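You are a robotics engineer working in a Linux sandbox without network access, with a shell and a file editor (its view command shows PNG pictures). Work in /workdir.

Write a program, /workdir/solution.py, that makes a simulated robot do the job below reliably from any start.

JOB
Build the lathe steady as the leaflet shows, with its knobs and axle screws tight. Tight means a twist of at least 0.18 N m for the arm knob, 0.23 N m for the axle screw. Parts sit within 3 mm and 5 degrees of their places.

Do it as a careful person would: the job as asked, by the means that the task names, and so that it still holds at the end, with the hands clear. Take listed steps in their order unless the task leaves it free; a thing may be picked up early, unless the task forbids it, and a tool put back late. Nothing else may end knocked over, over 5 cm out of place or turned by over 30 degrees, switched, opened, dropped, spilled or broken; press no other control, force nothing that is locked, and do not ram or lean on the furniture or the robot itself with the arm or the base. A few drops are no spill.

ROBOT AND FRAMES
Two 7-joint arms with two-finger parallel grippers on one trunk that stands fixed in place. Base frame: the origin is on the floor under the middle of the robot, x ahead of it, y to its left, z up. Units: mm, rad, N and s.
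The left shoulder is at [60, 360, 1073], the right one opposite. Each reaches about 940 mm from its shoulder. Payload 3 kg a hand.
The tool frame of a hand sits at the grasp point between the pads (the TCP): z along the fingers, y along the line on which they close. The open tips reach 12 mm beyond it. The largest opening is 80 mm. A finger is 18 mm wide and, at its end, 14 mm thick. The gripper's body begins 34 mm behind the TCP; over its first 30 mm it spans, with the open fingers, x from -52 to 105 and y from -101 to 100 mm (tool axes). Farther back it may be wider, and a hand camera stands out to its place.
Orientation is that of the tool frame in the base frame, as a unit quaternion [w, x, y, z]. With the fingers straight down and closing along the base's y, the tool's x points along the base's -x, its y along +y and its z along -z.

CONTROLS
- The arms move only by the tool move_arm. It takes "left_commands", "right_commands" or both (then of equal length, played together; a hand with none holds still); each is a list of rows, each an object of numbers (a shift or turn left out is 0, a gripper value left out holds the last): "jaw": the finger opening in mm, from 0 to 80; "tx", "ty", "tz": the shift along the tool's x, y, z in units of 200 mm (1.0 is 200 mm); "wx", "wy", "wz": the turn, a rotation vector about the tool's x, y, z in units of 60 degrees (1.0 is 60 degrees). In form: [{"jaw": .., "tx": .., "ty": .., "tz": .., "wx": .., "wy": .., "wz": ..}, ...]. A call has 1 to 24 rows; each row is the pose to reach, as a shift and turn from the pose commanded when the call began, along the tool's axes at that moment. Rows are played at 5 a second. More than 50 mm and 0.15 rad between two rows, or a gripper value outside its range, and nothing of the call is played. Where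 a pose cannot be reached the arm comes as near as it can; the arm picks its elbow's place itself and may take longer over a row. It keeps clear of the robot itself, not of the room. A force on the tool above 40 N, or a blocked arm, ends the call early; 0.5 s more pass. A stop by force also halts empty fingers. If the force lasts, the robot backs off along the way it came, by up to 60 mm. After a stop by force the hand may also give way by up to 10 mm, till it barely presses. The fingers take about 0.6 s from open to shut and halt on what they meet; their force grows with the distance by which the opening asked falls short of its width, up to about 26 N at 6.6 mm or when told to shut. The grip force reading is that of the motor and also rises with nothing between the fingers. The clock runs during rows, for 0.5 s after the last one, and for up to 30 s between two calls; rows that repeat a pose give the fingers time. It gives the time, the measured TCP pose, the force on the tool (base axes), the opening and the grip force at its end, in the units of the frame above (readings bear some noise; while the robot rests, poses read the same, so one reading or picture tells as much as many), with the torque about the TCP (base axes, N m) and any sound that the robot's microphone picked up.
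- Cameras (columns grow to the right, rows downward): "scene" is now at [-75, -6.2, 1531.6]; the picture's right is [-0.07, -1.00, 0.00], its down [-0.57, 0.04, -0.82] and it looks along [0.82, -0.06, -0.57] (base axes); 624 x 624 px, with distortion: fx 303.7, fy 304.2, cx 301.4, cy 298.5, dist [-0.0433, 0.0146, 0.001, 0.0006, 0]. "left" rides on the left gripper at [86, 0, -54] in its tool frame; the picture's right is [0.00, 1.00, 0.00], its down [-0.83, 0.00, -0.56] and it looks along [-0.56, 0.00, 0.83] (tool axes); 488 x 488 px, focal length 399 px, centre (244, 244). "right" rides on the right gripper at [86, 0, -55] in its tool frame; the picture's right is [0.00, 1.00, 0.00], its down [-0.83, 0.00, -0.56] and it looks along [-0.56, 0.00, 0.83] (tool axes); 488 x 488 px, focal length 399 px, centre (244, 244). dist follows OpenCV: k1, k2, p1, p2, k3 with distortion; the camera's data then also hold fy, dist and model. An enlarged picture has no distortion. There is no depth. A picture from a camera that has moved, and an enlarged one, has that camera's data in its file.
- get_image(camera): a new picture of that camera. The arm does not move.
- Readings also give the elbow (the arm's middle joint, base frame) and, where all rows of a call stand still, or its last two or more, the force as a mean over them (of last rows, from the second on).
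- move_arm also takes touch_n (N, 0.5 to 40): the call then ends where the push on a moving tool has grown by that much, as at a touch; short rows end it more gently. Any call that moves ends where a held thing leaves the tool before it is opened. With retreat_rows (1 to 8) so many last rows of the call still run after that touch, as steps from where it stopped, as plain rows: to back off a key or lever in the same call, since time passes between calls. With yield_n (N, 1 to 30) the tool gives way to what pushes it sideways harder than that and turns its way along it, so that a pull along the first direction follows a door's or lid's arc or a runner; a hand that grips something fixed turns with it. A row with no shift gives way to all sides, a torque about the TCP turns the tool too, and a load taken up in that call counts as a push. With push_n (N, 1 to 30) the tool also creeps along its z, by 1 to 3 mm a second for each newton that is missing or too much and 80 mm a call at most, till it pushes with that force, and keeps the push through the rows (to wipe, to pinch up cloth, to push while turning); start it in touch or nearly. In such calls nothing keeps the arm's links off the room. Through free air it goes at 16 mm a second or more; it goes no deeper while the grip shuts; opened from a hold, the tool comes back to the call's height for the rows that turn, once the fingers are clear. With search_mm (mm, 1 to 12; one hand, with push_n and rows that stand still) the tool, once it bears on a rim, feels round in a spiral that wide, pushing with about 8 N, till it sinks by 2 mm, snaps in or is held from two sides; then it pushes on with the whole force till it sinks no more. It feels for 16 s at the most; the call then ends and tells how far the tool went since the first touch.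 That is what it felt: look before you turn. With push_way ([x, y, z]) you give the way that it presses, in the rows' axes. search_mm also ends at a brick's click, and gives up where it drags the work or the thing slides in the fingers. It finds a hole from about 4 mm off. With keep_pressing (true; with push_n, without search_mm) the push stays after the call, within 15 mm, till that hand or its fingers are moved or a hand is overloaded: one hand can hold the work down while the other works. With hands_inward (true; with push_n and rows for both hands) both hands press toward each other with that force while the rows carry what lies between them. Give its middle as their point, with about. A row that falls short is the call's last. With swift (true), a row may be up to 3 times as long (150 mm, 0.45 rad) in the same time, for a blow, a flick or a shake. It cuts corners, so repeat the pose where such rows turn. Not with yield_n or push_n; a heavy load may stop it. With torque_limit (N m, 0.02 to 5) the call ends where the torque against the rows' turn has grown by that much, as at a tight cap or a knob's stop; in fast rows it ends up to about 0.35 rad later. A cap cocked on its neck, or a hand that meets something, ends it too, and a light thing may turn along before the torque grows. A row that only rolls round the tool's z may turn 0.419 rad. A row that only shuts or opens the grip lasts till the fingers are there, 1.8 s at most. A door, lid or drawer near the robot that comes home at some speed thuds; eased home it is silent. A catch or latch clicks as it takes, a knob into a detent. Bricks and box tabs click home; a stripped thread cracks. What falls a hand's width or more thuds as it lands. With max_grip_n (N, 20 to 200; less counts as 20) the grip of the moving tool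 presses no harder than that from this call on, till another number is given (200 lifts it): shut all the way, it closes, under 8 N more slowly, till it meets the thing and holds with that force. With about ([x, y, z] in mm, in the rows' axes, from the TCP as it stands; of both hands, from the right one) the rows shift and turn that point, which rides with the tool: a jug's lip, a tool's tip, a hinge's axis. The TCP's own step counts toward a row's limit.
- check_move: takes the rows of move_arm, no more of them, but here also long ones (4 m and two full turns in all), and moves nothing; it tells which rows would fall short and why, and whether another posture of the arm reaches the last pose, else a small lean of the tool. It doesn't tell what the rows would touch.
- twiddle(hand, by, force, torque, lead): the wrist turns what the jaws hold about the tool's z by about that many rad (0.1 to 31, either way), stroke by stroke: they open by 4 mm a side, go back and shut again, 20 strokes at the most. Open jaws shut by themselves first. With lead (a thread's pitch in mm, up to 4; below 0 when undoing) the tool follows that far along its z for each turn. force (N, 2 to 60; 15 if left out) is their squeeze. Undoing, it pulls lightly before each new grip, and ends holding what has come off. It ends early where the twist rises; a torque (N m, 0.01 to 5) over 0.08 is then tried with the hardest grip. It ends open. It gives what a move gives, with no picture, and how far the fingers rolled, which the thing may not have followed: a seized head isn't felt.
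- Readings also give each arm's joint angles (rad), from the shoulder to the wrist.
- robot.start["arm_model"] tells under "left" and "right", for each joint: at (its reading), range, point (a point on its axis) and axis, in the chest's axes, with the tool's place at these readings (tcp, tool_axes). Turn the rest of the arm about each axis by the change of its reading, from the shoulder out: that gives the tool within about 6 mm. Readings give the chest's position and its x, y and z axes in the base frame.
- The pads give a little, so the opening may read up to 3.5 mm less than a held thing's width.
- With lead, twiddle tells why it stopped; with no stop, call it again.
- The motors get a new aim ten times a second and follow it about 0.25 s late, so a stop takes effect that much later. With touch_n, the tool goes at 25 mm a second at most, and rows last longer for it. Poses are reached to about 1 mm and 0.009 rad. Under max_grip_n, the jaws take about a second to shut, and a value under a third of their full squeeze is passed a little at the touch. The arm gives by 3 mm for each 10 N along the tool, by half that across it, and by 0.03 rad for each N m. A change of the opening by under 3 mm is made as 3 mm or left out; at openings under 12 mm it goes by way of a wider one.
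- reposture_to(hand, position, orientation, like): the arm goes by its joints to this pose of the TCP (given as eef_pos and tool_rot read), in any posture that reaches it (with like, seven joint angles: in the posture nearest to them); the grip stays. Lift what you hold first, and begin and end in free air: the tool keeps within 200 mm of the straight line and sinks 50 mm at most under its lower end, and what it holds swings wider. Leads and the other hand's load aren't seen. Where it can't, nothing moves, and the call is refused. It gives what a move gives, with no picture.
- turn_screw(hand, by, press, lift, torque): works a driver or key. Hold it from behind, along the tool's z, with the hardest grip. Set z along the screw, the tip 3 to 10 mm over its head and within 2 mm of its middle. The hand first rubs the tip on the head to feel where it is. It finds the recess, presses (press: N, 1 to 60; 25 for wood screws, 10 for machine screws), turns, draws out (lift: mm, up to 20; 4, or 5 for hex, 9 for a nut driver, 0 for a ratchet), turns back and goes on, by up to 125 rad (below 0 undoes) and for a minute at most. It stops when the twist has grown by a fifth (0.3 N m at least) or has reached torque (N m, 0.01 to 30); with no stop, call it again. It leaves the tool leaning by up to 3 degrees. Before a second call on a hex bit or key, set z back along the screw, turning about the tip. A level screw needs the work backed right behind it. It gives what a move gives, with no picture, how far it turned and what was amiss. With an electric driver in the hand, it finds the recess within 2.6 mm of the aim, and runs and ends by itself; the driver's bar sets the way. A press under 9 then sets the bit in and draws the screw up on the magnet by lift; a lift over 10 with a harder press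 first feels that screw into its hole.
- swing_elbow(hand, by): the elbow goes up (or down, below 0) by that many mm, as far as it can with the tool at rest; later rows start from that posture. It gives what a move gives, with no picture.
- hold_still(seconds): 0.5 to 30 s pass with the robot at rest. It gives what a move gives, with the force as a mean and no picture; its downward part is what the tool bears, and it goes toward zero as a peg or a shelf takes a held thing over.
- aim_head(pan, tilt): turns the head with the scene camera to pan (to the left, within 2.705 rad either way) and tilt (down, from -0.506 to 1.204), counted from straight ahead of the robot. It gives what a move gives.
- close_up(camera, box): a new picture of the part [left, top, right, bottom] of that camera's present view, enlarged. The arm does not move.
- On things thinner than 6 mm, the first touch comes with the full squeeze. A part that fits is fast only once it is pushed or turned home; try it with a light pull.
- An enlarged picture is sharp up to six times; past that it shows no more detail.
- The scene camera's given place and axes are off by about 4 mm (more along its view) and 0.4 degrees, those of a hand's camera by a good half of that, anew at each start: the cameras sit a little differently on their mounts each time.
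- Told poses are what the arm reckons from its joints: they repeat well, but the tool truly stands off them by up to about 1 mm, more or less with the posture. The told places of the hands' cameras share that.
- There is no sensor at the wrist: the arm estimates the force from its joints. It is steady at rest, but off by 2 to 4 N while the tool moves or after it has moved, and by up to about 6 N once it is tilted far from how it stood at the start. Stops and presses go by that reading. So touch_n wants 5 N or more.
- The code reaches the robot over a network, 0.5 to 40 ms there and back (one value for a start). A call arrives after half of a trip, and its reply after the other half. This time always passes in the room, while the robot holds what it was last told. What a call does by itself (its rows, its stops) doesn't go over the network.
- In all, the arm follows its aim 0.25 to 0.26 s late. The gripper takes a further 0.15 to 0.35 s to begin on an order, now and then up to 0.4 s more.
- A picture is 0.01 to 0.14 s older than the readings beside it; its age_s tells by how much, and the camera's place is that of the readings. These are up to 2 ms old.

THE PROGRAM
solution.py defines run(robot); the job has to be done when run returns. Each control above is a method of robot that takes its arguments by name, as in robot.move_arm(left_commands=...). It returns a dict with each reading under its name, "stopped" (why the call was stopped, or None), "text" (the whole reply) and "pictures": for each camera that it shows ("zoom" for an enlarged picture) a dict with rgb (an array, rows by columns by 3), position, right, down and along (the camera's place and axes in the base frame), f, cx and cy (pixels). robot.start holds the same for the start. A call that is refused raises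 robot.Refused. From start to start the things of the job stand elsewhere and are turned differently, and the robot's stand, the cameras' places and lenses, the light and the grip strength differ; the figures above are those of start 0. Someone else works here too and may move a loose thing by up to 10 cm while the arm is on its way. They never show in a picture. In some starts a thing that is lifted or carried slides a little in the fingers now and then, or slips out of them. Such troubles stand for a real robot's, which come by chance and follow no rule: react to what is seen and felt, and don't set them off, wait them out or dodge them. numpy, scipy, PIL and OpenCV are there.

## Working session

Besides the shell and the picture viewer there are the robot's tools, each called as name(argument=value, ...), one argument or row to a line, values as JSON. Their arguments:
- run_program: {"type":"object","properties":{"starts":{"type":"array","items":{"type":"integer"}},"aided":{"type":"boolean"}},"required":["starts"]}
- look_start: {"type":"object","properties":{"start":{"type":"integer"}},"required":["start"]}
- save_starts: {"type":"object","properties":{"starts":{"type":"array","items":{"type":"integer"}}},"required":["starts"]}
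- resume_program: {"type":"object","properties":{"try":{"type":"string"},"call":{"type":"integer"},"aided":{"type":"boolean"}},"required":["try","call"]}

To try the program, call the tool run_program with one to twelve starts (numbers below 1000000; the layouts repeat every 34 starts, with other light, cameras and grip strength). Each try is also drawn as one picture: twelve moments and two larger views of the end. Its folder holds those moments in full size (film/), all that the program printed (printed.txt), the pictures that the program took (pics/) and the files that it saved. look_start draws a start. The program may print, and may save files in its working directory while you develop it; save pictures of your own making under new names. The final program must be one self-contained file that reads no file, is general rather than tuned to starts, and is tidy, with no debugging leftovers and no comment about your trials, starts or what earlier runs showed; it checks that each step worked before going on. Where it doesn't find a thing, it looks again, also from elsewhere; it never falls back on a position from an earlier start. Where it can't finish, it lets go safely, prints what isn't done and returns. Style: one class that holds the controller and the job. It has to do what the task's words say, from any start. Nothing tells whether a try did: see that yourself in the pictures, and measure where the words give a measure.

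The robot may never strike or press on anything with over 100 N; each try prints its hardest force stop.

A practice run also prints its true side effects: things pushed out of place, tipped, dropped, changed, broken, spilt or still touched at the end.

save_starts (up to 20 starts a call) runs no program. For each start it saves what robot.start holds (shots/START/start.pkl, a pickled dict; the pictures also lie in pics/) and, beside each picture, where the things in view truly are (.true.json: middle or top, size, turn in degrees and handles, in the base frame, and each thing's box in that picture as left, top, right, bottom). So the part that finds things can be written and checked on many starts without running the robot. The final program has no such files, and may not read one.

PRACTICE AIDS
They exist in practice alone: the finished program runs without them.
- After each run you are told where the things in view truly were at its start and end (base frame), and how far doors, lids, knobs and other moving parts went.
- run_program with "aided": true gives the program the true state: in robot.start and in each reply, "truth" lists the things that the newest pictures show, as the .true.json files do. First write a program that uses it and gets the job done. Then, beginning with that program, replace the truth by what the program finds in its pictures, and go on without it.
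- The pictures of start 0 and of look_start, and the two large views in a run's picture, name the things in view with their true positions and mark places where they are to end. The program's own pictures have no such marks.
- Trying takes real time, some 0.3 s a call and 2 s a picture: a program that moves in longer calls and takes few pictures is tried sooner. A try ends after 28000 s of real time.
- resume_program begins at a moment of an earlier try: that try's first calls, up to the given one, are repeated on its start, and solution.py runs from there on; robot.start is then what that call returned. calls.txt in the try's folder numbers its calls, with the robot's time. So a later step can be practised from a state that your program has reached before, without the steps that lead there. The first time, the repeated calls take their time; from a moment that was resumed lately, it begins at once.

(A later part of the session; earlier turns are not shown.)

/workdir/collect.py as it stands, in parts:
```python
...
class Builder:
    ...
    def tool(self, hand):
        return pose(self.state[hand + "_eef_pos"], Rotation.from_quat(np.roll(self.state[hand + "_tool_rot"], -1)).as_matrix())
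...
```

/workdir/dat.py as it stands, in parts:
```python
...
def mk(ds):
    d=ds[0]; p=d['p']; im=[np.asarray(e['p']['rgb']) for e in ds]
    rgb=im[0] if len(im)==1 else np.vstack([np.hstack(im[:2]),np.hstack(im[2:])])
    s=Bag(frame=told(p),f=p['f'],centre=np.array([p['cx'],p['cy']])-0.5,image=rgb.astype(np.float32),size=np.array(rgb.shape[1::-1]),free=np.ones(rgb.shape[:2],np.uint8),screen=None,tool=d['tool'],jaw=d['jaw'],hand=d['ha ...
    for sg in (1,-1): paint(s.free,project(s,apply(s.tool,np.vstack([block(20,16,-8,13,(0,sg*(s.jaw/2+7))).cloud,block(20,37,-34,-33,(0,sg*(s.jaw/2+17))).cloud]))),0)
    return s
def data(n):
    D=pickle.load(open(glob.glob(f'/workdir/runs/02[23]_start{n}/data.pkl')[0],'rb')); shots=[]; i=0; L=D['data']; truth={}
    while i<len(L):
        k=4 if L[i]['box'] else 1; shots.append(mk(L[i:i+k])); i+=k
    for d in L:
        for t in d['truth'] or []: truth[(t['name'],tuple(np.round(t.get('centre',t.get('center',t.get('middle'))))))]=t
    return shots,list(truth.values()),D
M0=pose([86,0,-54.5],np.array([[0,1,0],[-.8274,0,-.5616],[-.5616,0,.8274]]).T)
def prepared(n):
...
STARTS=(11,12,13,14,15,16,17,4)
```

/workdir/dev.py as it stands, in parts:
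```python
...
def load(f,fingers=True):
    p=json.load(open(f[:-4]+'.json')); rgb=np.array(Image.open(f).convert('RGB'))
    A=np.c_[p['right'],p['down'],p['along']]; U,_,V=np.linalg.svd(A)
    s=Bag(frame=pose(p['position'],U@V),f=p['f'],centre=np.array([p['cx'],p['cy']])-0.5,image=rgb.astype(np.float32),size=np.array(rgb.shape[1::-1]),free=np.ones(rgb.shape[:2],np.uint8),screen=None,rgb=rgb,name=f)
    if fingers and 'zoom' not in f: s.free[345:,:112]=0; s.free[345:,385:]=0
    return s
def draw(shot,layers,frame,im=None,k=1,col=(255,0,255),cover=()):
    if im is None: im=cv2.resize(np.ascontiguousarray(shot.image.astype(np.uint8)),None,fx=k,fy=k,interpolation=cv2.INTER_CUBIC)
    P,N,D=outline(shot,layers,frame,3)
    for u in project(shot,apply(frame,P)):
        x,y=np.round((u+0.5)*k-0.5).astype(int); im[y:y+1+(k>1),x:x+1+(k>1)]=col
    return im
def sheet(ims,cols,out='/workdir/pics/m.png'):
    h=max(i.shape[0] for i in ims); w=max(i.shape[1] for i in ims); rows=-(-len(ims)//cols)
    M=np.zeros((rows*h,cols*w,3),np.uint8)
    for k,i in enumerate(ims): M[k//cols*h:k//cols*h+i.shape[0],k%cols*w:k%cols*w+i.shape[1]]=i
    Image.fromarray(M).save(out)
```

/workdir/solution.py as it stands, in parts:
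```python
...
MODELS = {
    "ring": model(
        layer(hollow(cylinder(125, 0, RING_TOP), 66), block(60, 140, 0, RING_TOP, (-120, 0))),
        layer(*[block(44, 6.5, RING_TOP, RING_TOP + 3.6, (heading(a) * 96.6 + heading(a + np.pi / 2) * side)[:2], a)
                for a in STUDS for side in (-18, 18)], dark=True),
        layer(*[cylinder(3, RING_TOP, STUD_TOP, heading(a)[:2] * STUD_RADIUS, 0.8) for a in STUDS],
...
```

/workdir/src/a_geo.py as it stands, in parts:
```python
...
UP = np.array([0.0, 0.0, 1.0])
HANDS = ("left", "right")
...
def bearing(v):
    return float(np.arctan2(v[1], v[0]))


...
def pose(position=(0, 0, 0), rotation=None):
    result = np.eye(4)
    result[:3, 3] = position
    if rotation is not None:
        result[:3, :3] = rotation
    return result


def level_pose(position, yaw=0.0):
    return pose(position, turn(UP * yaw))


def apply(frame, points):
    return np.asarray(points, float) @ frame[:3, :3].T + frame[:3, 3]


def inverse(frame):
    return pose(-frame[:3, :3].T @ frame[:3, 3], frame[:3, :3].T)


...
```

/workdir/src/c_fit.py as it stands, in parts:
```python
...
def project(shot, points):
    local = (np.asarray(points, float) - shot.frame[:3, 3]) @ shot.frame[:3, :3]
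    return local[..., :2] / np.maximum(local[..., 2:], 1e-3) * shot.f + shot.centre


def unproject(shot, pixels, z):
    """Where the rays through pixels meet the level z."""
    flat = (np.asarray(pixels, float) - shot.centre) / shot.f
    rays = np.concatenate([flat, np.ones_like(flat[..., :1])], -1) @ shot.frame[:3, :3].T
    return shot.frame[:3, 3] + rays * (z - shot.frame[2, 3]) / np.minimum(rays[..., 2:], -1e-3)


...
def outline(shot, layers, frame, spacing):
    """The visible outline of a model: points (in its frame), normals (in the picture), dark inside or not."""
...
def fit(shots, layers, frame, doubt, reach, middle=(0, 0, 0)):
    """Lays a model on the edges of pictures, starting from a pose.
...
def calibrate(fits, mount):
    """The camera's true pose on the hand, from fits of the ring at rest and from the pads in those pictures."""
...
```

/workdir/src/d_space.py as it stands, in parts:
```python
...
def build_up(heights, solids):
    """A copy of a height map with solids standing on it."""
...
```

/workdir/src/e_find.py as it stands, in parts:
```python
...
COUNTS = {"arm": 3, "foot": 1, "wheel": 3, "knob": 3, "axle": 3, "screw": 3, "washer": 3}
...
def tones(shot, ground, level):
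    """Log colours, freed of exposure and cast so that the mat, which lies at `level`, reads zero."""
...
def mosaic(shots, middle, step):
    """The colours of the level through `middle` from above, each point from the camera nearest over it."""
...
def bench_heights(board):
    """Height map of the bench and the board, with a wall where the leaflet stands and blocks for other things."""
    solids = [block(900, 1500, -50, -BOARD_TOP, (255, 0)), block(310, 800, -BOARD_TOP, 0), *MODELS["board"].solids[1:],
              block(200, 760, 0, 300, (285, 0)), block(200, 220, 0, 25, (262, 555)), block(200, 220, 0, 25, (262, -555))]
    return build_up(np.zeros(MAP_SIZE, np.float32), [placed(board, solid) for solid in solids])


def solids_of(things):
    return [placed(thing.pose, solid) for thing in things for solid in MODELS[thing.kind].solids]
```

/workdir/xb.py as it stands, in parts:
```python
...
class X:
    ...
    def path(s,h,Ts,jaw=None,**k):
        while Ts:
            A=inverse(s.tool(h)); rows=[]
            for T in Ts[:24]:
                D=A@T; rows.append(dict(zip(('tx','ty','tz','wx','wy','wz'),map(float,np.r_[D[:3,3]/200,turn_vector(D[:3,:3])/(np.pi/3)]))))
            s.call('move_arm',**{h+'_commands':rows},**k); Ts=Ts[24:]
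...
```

```bash
cd /workdir && cat det.py dat.py dev.py collect.py
```

```text
exec(open('/workdir/dat.py').read())
K={'steady foot':'foot','slotted arm':'arm','clamp washer':'washer','brass axle':'axle','steady wheel':'wheel','arm knob':'knob','axle screw':'screw'}
def scene(n):
    views,truth,ring=prepared(n); L=MODELS['board'].layers; t0=time.time()
    B=ring@level_pose([-12.5,0,0],np.pi/2); f=fit(views,L,B,[8,8,1,0,0,.02],8); B=f.pose
    for s in views:
        g=fit([s],L,B,[2,2,1,.002,.002,.004],3,apply(inverse(B),unproject(s,s.centre,749))); s.frame=B@inverse(g.pose)@s.frame
    R=Bag(kind='ring',pose=fit(views,MODELS['ring'].layers,ring,[3,3,.3,0,0,.02],3).pose); key=Bag(kind='key',pose=B@level_pose([108,-291,2],np.pi/2))
    ground=build_up(bench_heights(B),solids_of([R])); screen=build_up(ground,solids_of([key]))
    for s in views: s.screen=screen; s.tones=tones(s,ground,B[2,3])
    view=mosaic(views,B[:3,3]+UP*6,2.0); H=height_at(screen,view.points)
    taken=(H<B[2,3]-20)|(H>B[2,3]+100)|((H>B[2,3]+5)&~footprint(R,view,0)); things=[]
    for kind,c in COUNTS.items():
        for t in find_parts(kind,c,views,view,ground,taken): things.append(t); taken=taken|footprint(t,view,2)
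    return Bag(views=views,truth=truth,board=B,ring=R,key=key,things=things,ground=ground,view=view,time=time.time()-t0)
if __name__=='__main__':
  for n in [int(a) for a in sys.argv[1:]] or STARTS:
    S=scene(n); print('---',n,S.board[:3,3],'t %.1f'%S.time,len(S.things))
    pickle.dump(Bag(board=S.board,ring=S.ring,key=S.key,things=S.things),open(f'/workdir/pics/scene{n}.pkl','wb'))
    for k in COUNTS:
        out=[]
        for t in [t for t in S.things if t.kind==k]:
            c=centre_of(t); u=min([u for u in S.truth if K.get(u['name'])==k],key=lambda u:np.linalg.norm(u['centre']-c)); e=np.linalg.norm(u['centre']-c); dt=np.degrees(tilt_of(t.pose))-u['tilt']
            bad=e>2.5 or abs(dt)>4 or (k=='arm' and abs(wrap(bearing(t.pose[:3,0])-deg(u['yaw'])))>.05)
            out.append('%.2f'%t.merit+(' [m%.2f c%.2f e%.1f tilt %d%+.0f flat%d %s]'%(t.match,t.colour,e,u['tilt'],dt,t.flat,c.round()) if bad or t.merit<.5 else ''))
        print('  ',k,*out,'MISSING' if len(out)<COUNTS[k] else '')
exec(open('/workdir/dev.py').read())
import pickle,time,glob
np.set_printoptions(precision=2,suppress=True,linewidth=200)
def told(p):
    l,_,r=np.linalg.svd(np.c_[p["right"],p["down"],p["along"]]); return pose(p["position"],l@r)
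def mk(ds):
    d=ds[0]; p=d['p']; im=[np.asarray(e['p']['rgb']) for e in ds]
    rgb=im[0] if len(im)==1 else np.vstack([np.hstack(im[:2]),np.hstack(im[2:])])
    s=Bag(frame=told(p),f=p['f'],centre=np.array([p['cx'],p['cy']])-0.5,image=rgb.astype(np.float32),size=np.array(rgb.shape[1::-1]),free=np.ones(rgb.shape[:2],np.uint8),screen=None,tool=d['tool'],jaw=d['jaw'],hand=d['hand'],tag=d['tag'],q=d['q'])
    for sg in (1,-1): paint(s.free,project(s,apply(s.tool,np.vstack([block(20,16,-8,13,(0,sg*(s.jaw/2+7))).cloud,block(20,37,-34,-33,(0,sg*(s.jaw/2+17))).cloud]))),0)
    return s
def data(n):
    D=pickle.load(open(glob.glob(f'/workdir/runs/02[23]_start{n}/data.pkl')[0],'rb')); shots=[]; i=0; L=D['data']; truth={}
    while i<len(L):
        k=4 if L[i]['box'] else 1; shots.append(mk(L[i:i+k])); i+=k
    for d in L:
        for t in d['truth'] or []: truth[(t['name'],tuple(np.round(t.get('centre',t.get('center',t.get('middle'))))))]=t
    return shots,list(truth.values()),D
M0=pose([86,0,-54.5],np.array([[0,1,0],[-.8274,0,-.5616],[-.5616,0,.8274]]).T)
def prepared(n):
    import os
    f=f'/workdir/pics/prep{n}.pkl'
    if os.path.exists(f): return pickle.load(open(f,'rb'))
    shots,truth,D=data(n); views=[]; rings=[]
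    for h in HANDS:
        S=[s for s in shots if s.hand==h and s.tag=='far']; fits=[]
        for s in S:
            s.frame=s.tool@M0; F=D['ring']
            for r in (8,2): f1=fit([s],MODELS['ring'].layers,F,[4,4,4,.01,.01,.01],r); F=f1.pose
            fits.append(f1)
        c=calibrate(fits,M0); rings.append(c.ring); print(n,h,c.ring[:3,3],round(c.error,2))
        for s in shots:
            if s.hand==h and s.tag.startswith('view'):
                i=[k for k,d in enumerate(D['data']) if d['tag']==s.tag]
                s.image=stitch([np.asarray(D['data'][k]['p']['rgb'],np.float32) for k in i]).astype(np.float32); s.tool=D['data'][i[2]]['tool']; s.frame=s.tool@c.mount; views.append(s)
    views.sort(key=lambda s:s.frame[1,3]); out=(views,truth,level_pose(rings[0][:3,3]/2+rings[1][:3,3]/2,bearing(rings[0][:3,0])))
    pickle.dump(out,open(f,'wb')); return out
STARTS=(11,12,13,14,15,16,17,4)
import json, glob, sys, os
from PIL import Image
for f in sorted(glob.glob('/workdir/src/[a-e]_*.py')): exec(compile(open(f).read(),f,'exec'))
def load(f,fingers=True):
    p=json.load(open(f[:-4]+'.json')); rgb=np.array(Image.open(f).convert('RGB'))
    A=np.c_[p['right'],p['down'],p['along']]; U,_,V=np.linalg.svd(A)
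    s=Bag(frame=pose(p['position'],U@V),f=p['f'],centre=np.array([p['cx'],p['cy']])-0.5,image=rgb.astype(np.float32),size=np.array(rgb.shape[1::-1]),free=np.ones(rgb.shape[:2],np.uint8),screen=None,rgb=rgb,name=f)
    if fingers and 'zoom' not in f: s.free[345:,:112]=0; s.free[345:,385:]=0
    return s
def draw(shot,layers,frame,im=None,k=1,col=(255,0,255),cover=()):
    if im is None: im=cv2.resize(np.ascontiguousarray(shot.image.astype(np.uint8)),None,fx=k,fy=k,interpolation=cv2.INTER_CUBIC)
    P,N,D=outline(shot,layers,frame,3)
    for u in project(shot,apply(frame,P)):
        x,y=np.round((u+0.5)*k-0.5).astype(int); im[y:y+1+(k>1),x:x+1+(k>1)]=col
    return im
def sheet(ims,cols,out='/workdir/pics/m.png'):
    h=max(i.shape[0] for i in ims); w=max(i.shape[1] for i in ims); rows=-(-len(ims)//cols)
    M=np.zeros((rows*h,cols*w,3),np.uint8)
    for k,i in enumerate(ims): M[k//cols*h:k//cols*h+i.shape[0],k%cols*w:k%cols*w+i.shape[1]]=i
    Image.fromarray(M).save(out)
import pickle
class Builder:
    def __init__(self, robot):
        self.robot, self.state = robot, robot.start
        self.mount = {h: inverse(self.tool(h)) @ self.told(robot.start["pictures"][h]) for h in HANDS}
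        self.data=[]
    @staticmethod
    def told(picture):
        left, _, right = np.linalg.svd(np.c_[picture["right"], picture["down"], picture["along"]])
        return pose(picture["position"], left @ right)
    def call(self, control, **arguments):
        reply = getattr(self.robot, control)(**arguments)
        if "left_eef_pos" in reply: self.state = reply
        return reply
    def tool(self, hand):
        return pose(self.state[hand + "_eef_pos"], Rotation.from_quat(np.roll(self.state[hand + "_tool_rot"], -1)).as_matrix())
    def play(self, hand, frames, jaw=None, **options):
        for first in range(0, len(frames), 24):
            rows = []
            for step in inverse(self.tool(hand)) @ np.array(frames[first:first + 24]):
                values = np.r_[step[:3, 3] / 200, turn_vector(step[:3, :3]) / deg(60)]
                rows.append(dict(zip(("tx", "ty", "tz", "wx", "wy", "wz"), values.tolist())))
                if jaw is not None: rows[-1]["jaw"] = float(jaw)
            r=self.call("move_arm", **{hand + "_commands": rows}, **options)
            if r["stopped"]: print(r['stopped']); return r['stopped']
    def go(self,hand,T,jaw=None):
        self.play(hand,list(sweep(hand,self.tool(hand),T,self.state[hand+'_joint angles'][6])[4::4]),jaw)
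        e=inverse(self.tool(hand))@T
        if np.linalg.norm(e[:3,3])>3: print('miss',hand,T[:3,3],e[:3,3])
    def grab(self,hand,tag,box=None):
        r=self.call('close_up',camera=hand,box=box) if box else self.call('get_image',camera=hand)
        p=r['pictures']['zoom' if box else hand]
        self.data.append(dict(tag=tag,hand=hand,box=box,p=p,tool=self.tool(hand),jaw=self.state[hand+'_gripper_width'],truth=r.get('truth'),q=self.state[hand+'_joint angles']))
        rgb=np.asarray(p['rgb'])
        return Bag(frame=self.told(p),f=p['f'],centre=np.array([p['cx'],p['cy']])-0.5,image=rgb.astype(np.float32),size=np.array(rgb.shape[1::-1]),free=np.ones(rgb.shape[:2],np.uint8))
    def above(self,hand,p):
        return pose(p,np.array([[0,-1,0],[-1,0,0],[0,0,-1.]]))@inverse(self.mount[hand])
    def survey(self,hand,ys):
        for y in ys:
            self.go(hand,self.above(hand,[self.ring[0,3]-80,self.ring[1,3]+12+y,1210]))
            for t in (0,174):
                for l in (70,244): self.grab(hand,'view%d'%y,[l,t,l+174,t+174])
    def calibrate(self,hand):
        c=self.ring[:3,3]; out=c-SHOULDERS[hand]; az=bearing(out); c=c-heading(az)*max(0,np.hypot(*out[:2])-750)
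        s=-SIDES[hand]
        for tag,z,yaw,jaw in (('far',190,-90,80),('near',80,-90,20),('near',80,90,20),('far',190,90,80)):
            self.go(hand,tool_pose(c+UP*z,az+s*deg(yaw)),jaw); self.play(hand,[self.tool(hand)]*2); self.grab(hand,tag)
def run(robot):
    s=Builder(robot)
    s.go('left',tool_pose([500,420,1040],0))
    s.go('right',s.above('right',[690,-100,1210]))
    sh=s.grab('right','first'); sh.free[345:,:112]=0; sh.free[345:,376:]=0
    f=find_ring(sh,MODELS['ring'].layers,749); s.ring=f.pose; print(f.pose[:3,3].round(1),round(np.degrees(bearing(f.pose[:3,0])),1),round(f.match,2))
    s.survey('right',(-520,-325,-130)); s.calibrate('right'); s.go('right',tool_pose([500,-420,1040],0))
    s.calibrate('left'); s.survey('left',(65,260,455))
    pickle.dump(dict(data=s.data,mount=s.mount,ring=s.ring),open('data.pkl','wb'))
```

```bash
cd /workdir && cat > ov.py <<'EOF'
exec(open('/workdir/det.py').read().split("if __name__")[0])
COL={'arm':(255,0,255),'foot':(0,255,255),'wheel':(0,255,0),'knob':(255,255,0),'axle':(0,0,255),'screw':(255,0,0),'washer':(255,0,0)}
def overlay(views,things,out='/workdir/pics/m.png',k=0.6):
    ims=[]
    for s in views[::-1]:
        im=np.ascontiguousarray(np.clip(s.image,0,255).astype(np.uint8))
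        for t in things:
            try: draw(s,MODELS[t.kind].layers,t.pose,im,2-1,COL.get(t.kind,(255,255,255)))
            except Exception as e: pass
        ims.append(cv2.resize(im,None,fx=k,fy=k,interpolation=cv2.INTER_AREA))
    sheet(ims,3,out)
if __name__=='__main__':
    n=int(sys.argv[1]); views,truth,ring=prepared(n); overlay(views,[])
EOF
python3 ov.py 15; cat all_truth.txt | head -40
```

```text
--- 0
   arm knob [882.0, 332.0, 760.0] yaw -11.0 tilt 0 [749.0, 771.0] 
   axle screw [790.0, -481.0, 746.0] yaw 155.0 tilt 80 [730.0, 762.0] 
   brass axle [751.0, -444.0, 764.0] yaw -178.0 tilt 0 [749.0, 779.0] 
   brass axle [826.0, -280.0, 764.0] yaw -69.0 tilt 0 [749.0, 779.0] 
   brass axle [831.0, -323.0, 764.0] yaw 82.0 tilt 0 [749.0, 779.0] 
   clamp washer [592.0, 214.0, 750.0] yaw 93.0 tilt 30 [739.0, 760.0] 
   clamp washer [811.0, 132.0, 753.0] yaw -50.0 tilt 0 [749.0, 758.0] 
   clamp washer [900.0, 260.0, 753.0] yaw -52.0 tilt 0 [749.0, 758.0] 
   slotted arm [629.0, 373.0, 752.0] yaw 88.0 tilt 6 [740.0, 765.0] 
   slotted arm [695.0, 275.0, 755.0] yaw -90.0 tilt 0 [749.0, 761.0] 
   slotted arm [755.0, 275.0, 755.0] yaw -90.0 tilt 0 [749.0, 761.0] 
   steady foot [804.0, 264.0, 764.0] yaw 89.0 tilt 0 [749.0, 779.0] 
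   steady ring [755.0, -50.0, 772.0] yaw -90.0 tilt 0 [749.0, 795.0] 
   steady wheel [608.0, -292.0, 758.0] yaw 27.0 tilt 0 [749.0, 767.0] 
   steady wheel [719.0, -496.0, 749.0] yaw 165.0 tilt 0 [740.0, 758.0] 
   steady wheel [736.0, -310.0, 758.0] yaw -134.0 tilt 0 [749.0, 767.0] 
--- 1
   arm knob [872.0, 277.0, 760.0] yaw -20.0 tilt 0 [749.0, 771.0] 
   axle screw [798.0, -371.0, 755.0] yaw -63.0 tilt 79 [740.0, 770.0] 
   brass axle [666.0, -480.0, 755.0] yaw -147.0 tilt 0 [740.0, 770.0] 
   brass axle [678.0, -304.0, 757.0] yaw 0.0 tilt 99 [746.0, 767.0] 
   brass axle [747.0, -384.0, 764.0] yaw 92.0 tilt 0 [749.0, 779.0] 
   clamp washer [602.0, 87.0, 753.0] yaw 57.0 tilt 0 [749.0, 758.0] 
   clamp washer [759.0, 165.0, 753.0] yaw 8.0 tilt 0 [749.0, 758.0] 
   clamp washer [842.0, 168.0, 753.0] yaw 168.0 tilt 0 [749.0, 758.0] 
   slotted arm [635.0, 275.0, 755.0] yaw -90.0 tilt 0 [749.0, 761.0] 
   slotted arm [695.0, 275.0, 755.0] yaw -90.0 tilt 0 [749.0, 761.0] 
   slotted arm [755.0, 275.0, 755.0] yaw -90.0 tilt 0 [749.0, 761.0] 
   steady foot [710.0, 378.0, 755.0] yaw 11.0 tilt 0 [740.0, 770.0] 
   steady ring [755.0, -50.0, 772.0] yaw -90.0 tilt 0 [749.0, 795.0] 
   steady wheel [635.0, -272.0, 758.0] yaw -90.0 tilt 0 [749.0, 767.0] 
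   steady wheel [750.0, -501.0, 749.0] yaw -83.0 tilt 0 [740.0, 758.0] 
   steady wheel [919.0, -468.0, 749.0] yaw 79.0 tilt 0 [740.0, 758.0] 
--- 2
   arm knob [808.0, 174.0, 760.0] yaw 146.0 tilt 0 [749.0, 771.0] 
   axle screw [640.0, -384.0, 755.0] yaw -70.0 tilt 79 [740.0, 770.0] 
   brass axle [607.0, -479.0, 755.0] yaw 169.0 tilt 0 [740.0, 770.0] 
   brass axle [688.0, -439.0, 764.0] yaw -110.0 tilt 0 [749.0, 779.0] 
   brass axle [818.0, -340.0, 764.0] yaw -8.0 tilt 0 [749.0, 779.0] 
```

View /workdir/pics/m.png

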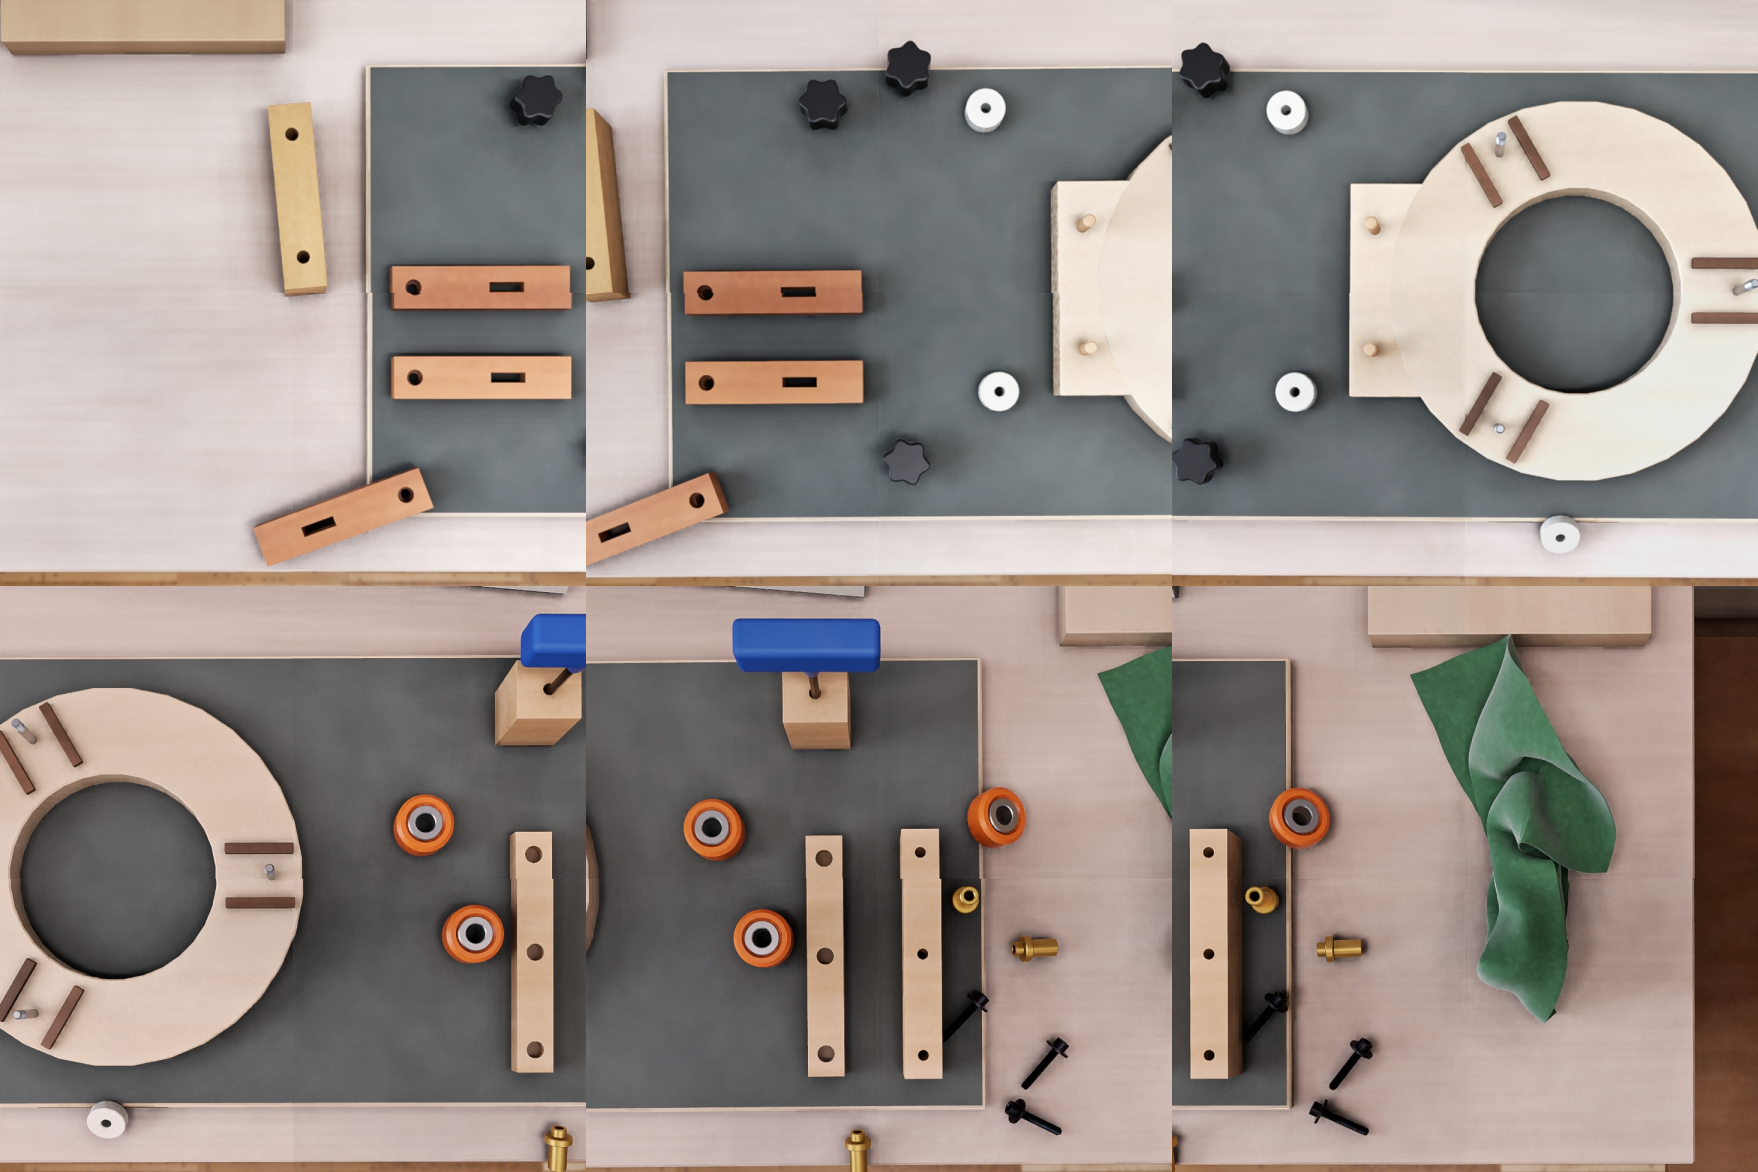

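View /workdir/start0/pics/000_scene.png

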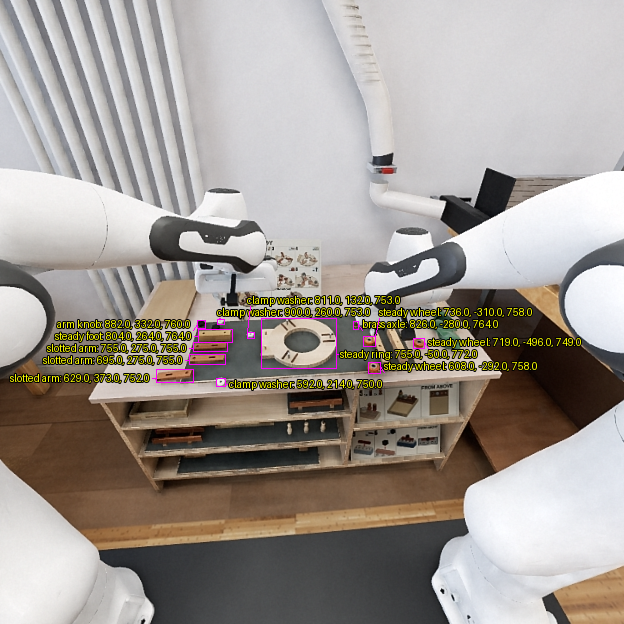

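```bash
cd /workdir && cat > t1.py <<'EOF'
exec(open('/workdir/dat.py').read())
import os
def base(n):
    f=f'/workdir/pics/base{n}.pkl'
    views,truth,ring=prepared(n); L=MODELS['board'].layers
    if os.path.exists(f):
        B,frames,R=pickle.load(open(f,'rb'))
        for s,F in zip(views,frames): s.frame=F
    else:
        B=ring@level_pose([-12.5,0,0],np.pi/2); B=fit(views,L,B,[8,8,1,0,0,.02],8).pose
        for s in views:
            g=fit([s],L,B,[2,2,1,.002,.002,.004],3,apply(inverse(B),unproject(s,s.centre,749))); s.frame=B@inverse(g.pose)@s.frame
        R=fit(views,MODELS['ring'].layers,ring,[3,3,.3,0,0,.02],3).pose
        pickle.dump((B,[s.frame for s in views],R),open(f,'wb'))
    R=Bag(kind='ring',pose=R); key=Bag(kind='key',pose=B@level_pose([108,-291,2],np.pi/2))
    ground=build_up(bench_heights(B),solids_of([R])); screen=build_up(ground,solids_of([key]))
    for s in views: s.screen=screen; s.tones=tones(s,ground,B[2,3])
    return Bag(views=views,truth=truth,board=B,ring=R,key=key,ground=ground,screen=screen)
if __name__=='__main__':
    ims=[]
    for n in STARTS:
        S=base(n); v=mosaic(S.views,S.board[:3,3]+UP*6,1.5)
        im=np.clip(np.exp(v.tones)*85,0,255).astype(np.uint8)[::-1,::-1].copy(); cv2.putText(im,str(n),(10,30),0,1,(255,0,0),2); ims.append(im)
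    sheet(ims,2)
EOF
python3 t1.py
```

```text
(no output)
```

View /workdir/pics/m.png

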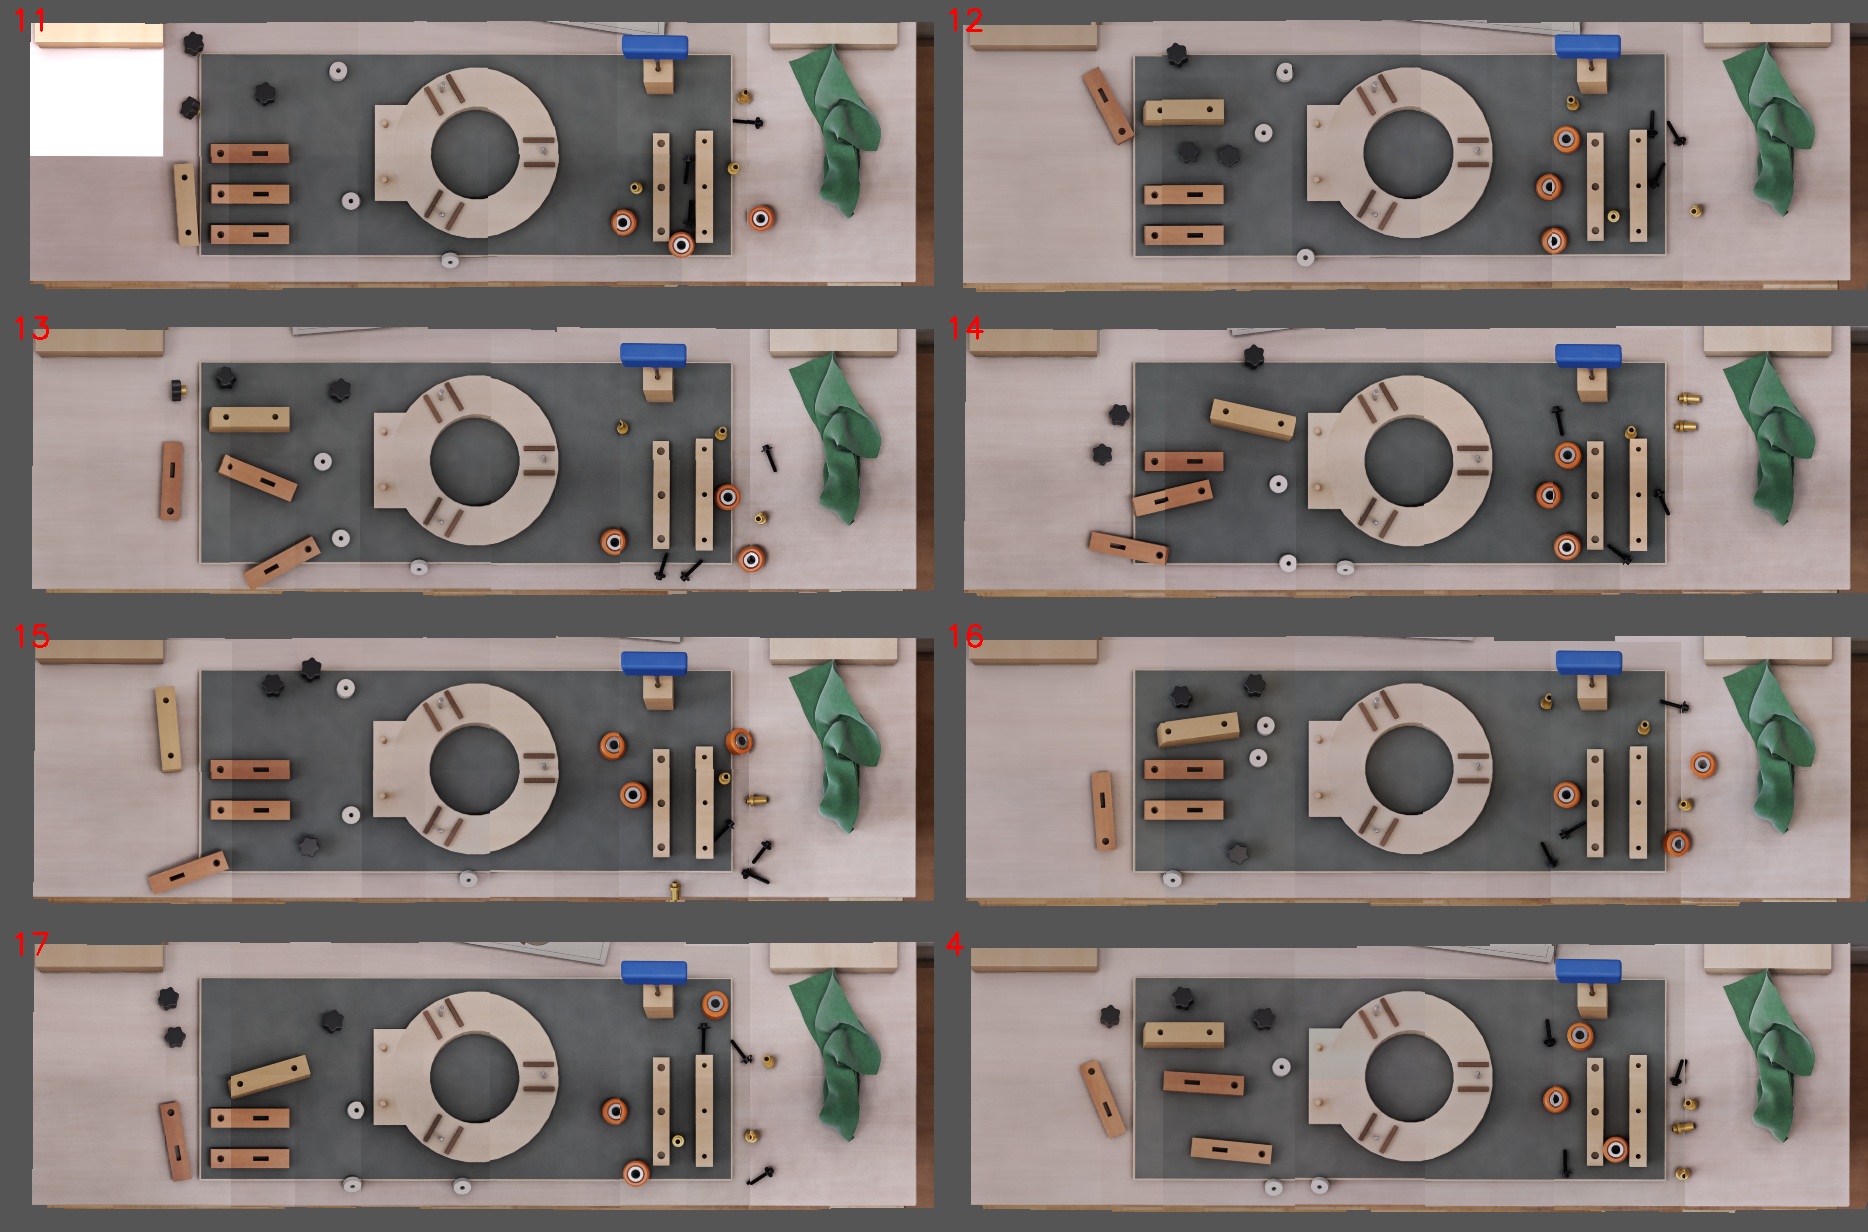

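```bash
cd /workdir && cat > t2.py <<'EOF'
exec(open('/workdir/t1.py').read().split("if __name__")[0])
shots,truth,D=data(11)
ims=[np.asarray(d['p']['rgb'])[::2,::2] for d in D['data'] if d['tag']=='view455']
for i in ims: print(i.mean((0,1)),(i.max(-1)>248).mean())
S=base(11); print([ (s.image.min(),s.image.max()) for s in S.views])
for n in (12,15,16):
    S=base(n)
    for s in S.views[3:]:
        for c in {12:[(755,240),(752,178)],15:[(640,185)],16:[(625,160)]}[n]:
            p=project(s,np.array([c[0],c[1]+S.board[1,3]+50,771.])).astype(int)
            if (p>40).all() and (p<930).all(): ims.append(cv2.resize(np.clip(s.image[max(0,p[1]-120):p[1]+120,max(0,p[0]-120):p[0]+120],0,255).astype(np.uint8),(244,244)))
sheet(ims,6)
EOF
python3 t2.py
```

```text
[215.93 206.46 198.17] 0.0
[175.38 174.34 170.74] 0.31476753560870735
[222.95 213.86 207.55] 0.0
[176.   161.33 145.69] 0.02055898951894652
[(np.float32(0.0), np.float32(254.63416)), (np.float32(0.0), np.float32(260.04108)), (np.float32(0.0), np.float32(253.55797)), (np.float32(0.0), np.float32(271.71582)), (np.float32(0.0), np.float32(273.8419)), (np.float32(0.0), np.float32(368.69354))]
```

View /workdir/pics/m.png

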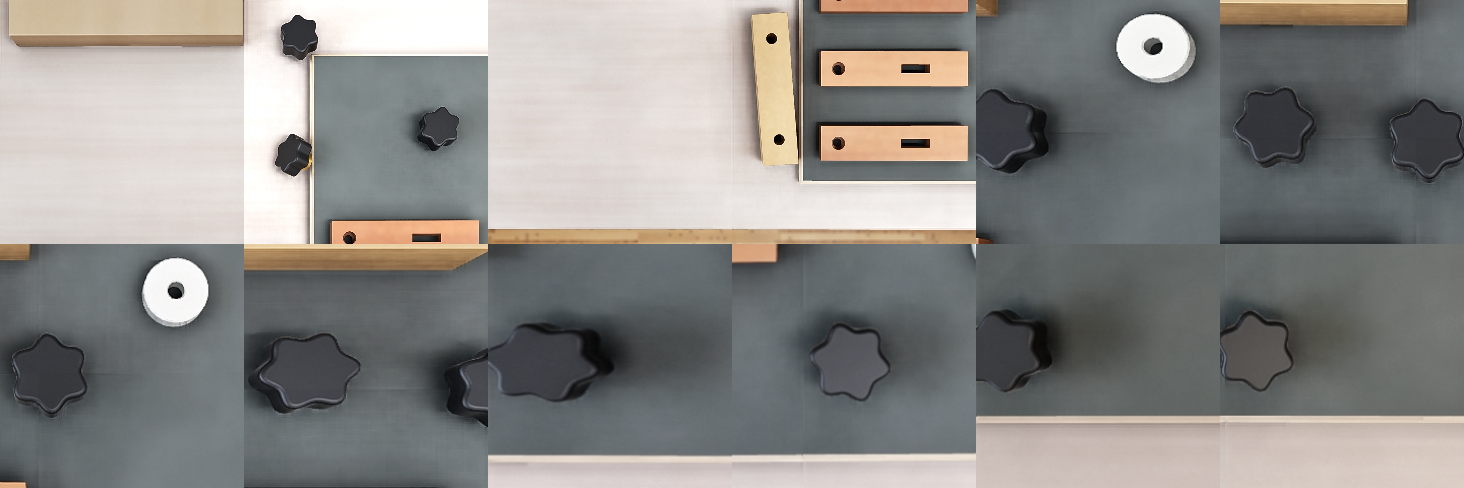

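```bash
cd /workdir && cat > dat2.py <<'EOF'
# survey data as independent tiles: base(n) -> stations (lists of tiles), board, ring, maps
exec(open('/workdir/dat.py').read())
import os
K={'steady foot':'foot','slotted arm':'arm','clamp washer':'washer','brass axle':'axle','steady wheel':'wheel','arm knob':'knob','axle screw':'screw'}
def base(n):
    f=f'/workdir/pics/tiles{n}.pkl'
    if not os.path.exists(f):
        shots,truth,D=data(n); stations={}; rings=[]
        for h in HANDS:
            fits=[]
            for s in [s for s in shots if s.hand==h and s.tag=='far']:
                s.frame=s.tool@M0; F=D['ring']
                for r in (8,2): f1=fit([s],MODELS['ring'].layers,F,[4,4,4,.01,.01,.01],r); F=f1.pose
                fits.append(f1)
            c=calibrate(fits,M0); rings.append(c.ring)
            for d in D['data']:
                if d['hand']==h and d['tag'].startswith('view'):
                    s=mk([d]); s.frame=s.tool@c.mount; s.image=s.image.astype(np.uint8); stations.setdefault(d['tag'],[]).append(s)
        stations=sorted(stations.values(),key=lambda g:g[0].frame[1,3]); ring=level_pose(rings[0][:3,3]/2+rings[1][:3,3]/2,bearing(rings[0][:3,0]))
        tiles=[s for g in stations for s in g]; L=MODELS['board'].layers
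        for s in tiles: s.image=s.image.astype(np.float32)
        B=fit(tiles,L,ring@level_pose([-12.5,0,0],np.pi/2),[8,8,1,0,0,.02],8).pose
        for g in stations:
            e=fit(g,L,B,[2,2,1,.002,.002,.004],3,apply(inverse(B),g[0].frame[:3,3]*[1,1,0]+UP*749))
            for s in g: s.frame=B@inverse(e.pose)@s.frame
        R=fit(tiles,MODELS['ring'].layers,ring,[3,3,.3,0,0,.02],3).pose
        for s in tiles: s.image=s.image.astype(np.uint8)
        pickle.dump((stations,truth,B,R),open(f,'wb'))
    stations,truth,B,R=pickle.load(open(f,'rb'))
    R=Bag(kind='ring',pose=R); key=Bag(kind='key',pose=B@level_pose([108,-291,2],np.pi/2))
    ground=build_up(bench_heights(B),solids_of([R])); screen=build_up(ground,solids_of([key])); tiles=[s for g in stations for s in g]
    for s in tiles: s.image=s.image.astype(np.float32); s.screen=screen; s.tones=tones(s,ground,B[2,3])
    return Bag(stations=stations,tiles=tiles,truth=truth,board=B,ring=R,key=key,ground=ground,screen=screen)
EOF
cat > t3.py <<'EOF'
exec(open('/workdir/dat2.py').read())
ims=[]
for n in STARTS:
    t=time.time(); S=base(n); print(n,S.board[:3,3],S.ring.pose[:3,3],time.time()-t)
    v=mosaic(S.tiles,S.board[:3,3]+UP*6,1.5)
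    im=np.clip(np.exp(v.tones)*85,0,255).astype(np.uint8)[::-1,::-1].copy(); cv2.putText(im,str(n),(10,30),0,1,(255,0,0),2); ims.append(im)
sheet(ims,2)
s=S.stations[4][0]
for k in COUNTS:
    F=level_pose(unproject(s,[244,244],749))
    t=time.time()
    for i in range(20): o=outline(s,MODELS[k].layers,F,3)
    print(k,len(o[0]),(time.time()-t)/20*1000)
EOF
python3 t3.py
```

```text
11 [755.42 -99.4  748.68] [ 755.   -113.03  749.48] 2.3725168704986572
12 [754.62 -50.32 747.9 ] [754.47 -62.53 748.5 ] 2.288174629211426
13 [754.25 -50.96 750.1 ] [754.08 -63.27 750.06] 2.2001354694366455
14 [755.32 -49.91 747.86] [755.02 -62.87 749.25] 2.13041090965271
15 [755.22 -50.36 749.35] [754.83 -62.27 749.86] 2.1777753829956055
16 [755.03 -49.48 748.07] [754.86 -63.08 748.61] 2.218902111053467
17 [ 755.73 -100.65  748.06] [ 755.26 -113.13  748.93] 2.2772319316864014
4 [ 755.32 -150.    750.06] [ 755.   -163.53  749.89] 2.285041570663452
arm 327 0.7237792015075684
foot 319 0.6507396697998047
wheel 142 0.3912925720214844
knob 91 1.7781734466552734
axle 73 0.5900979042053223
screw 64 0.49605369567871094
washer 90 0.3252983093261719
```

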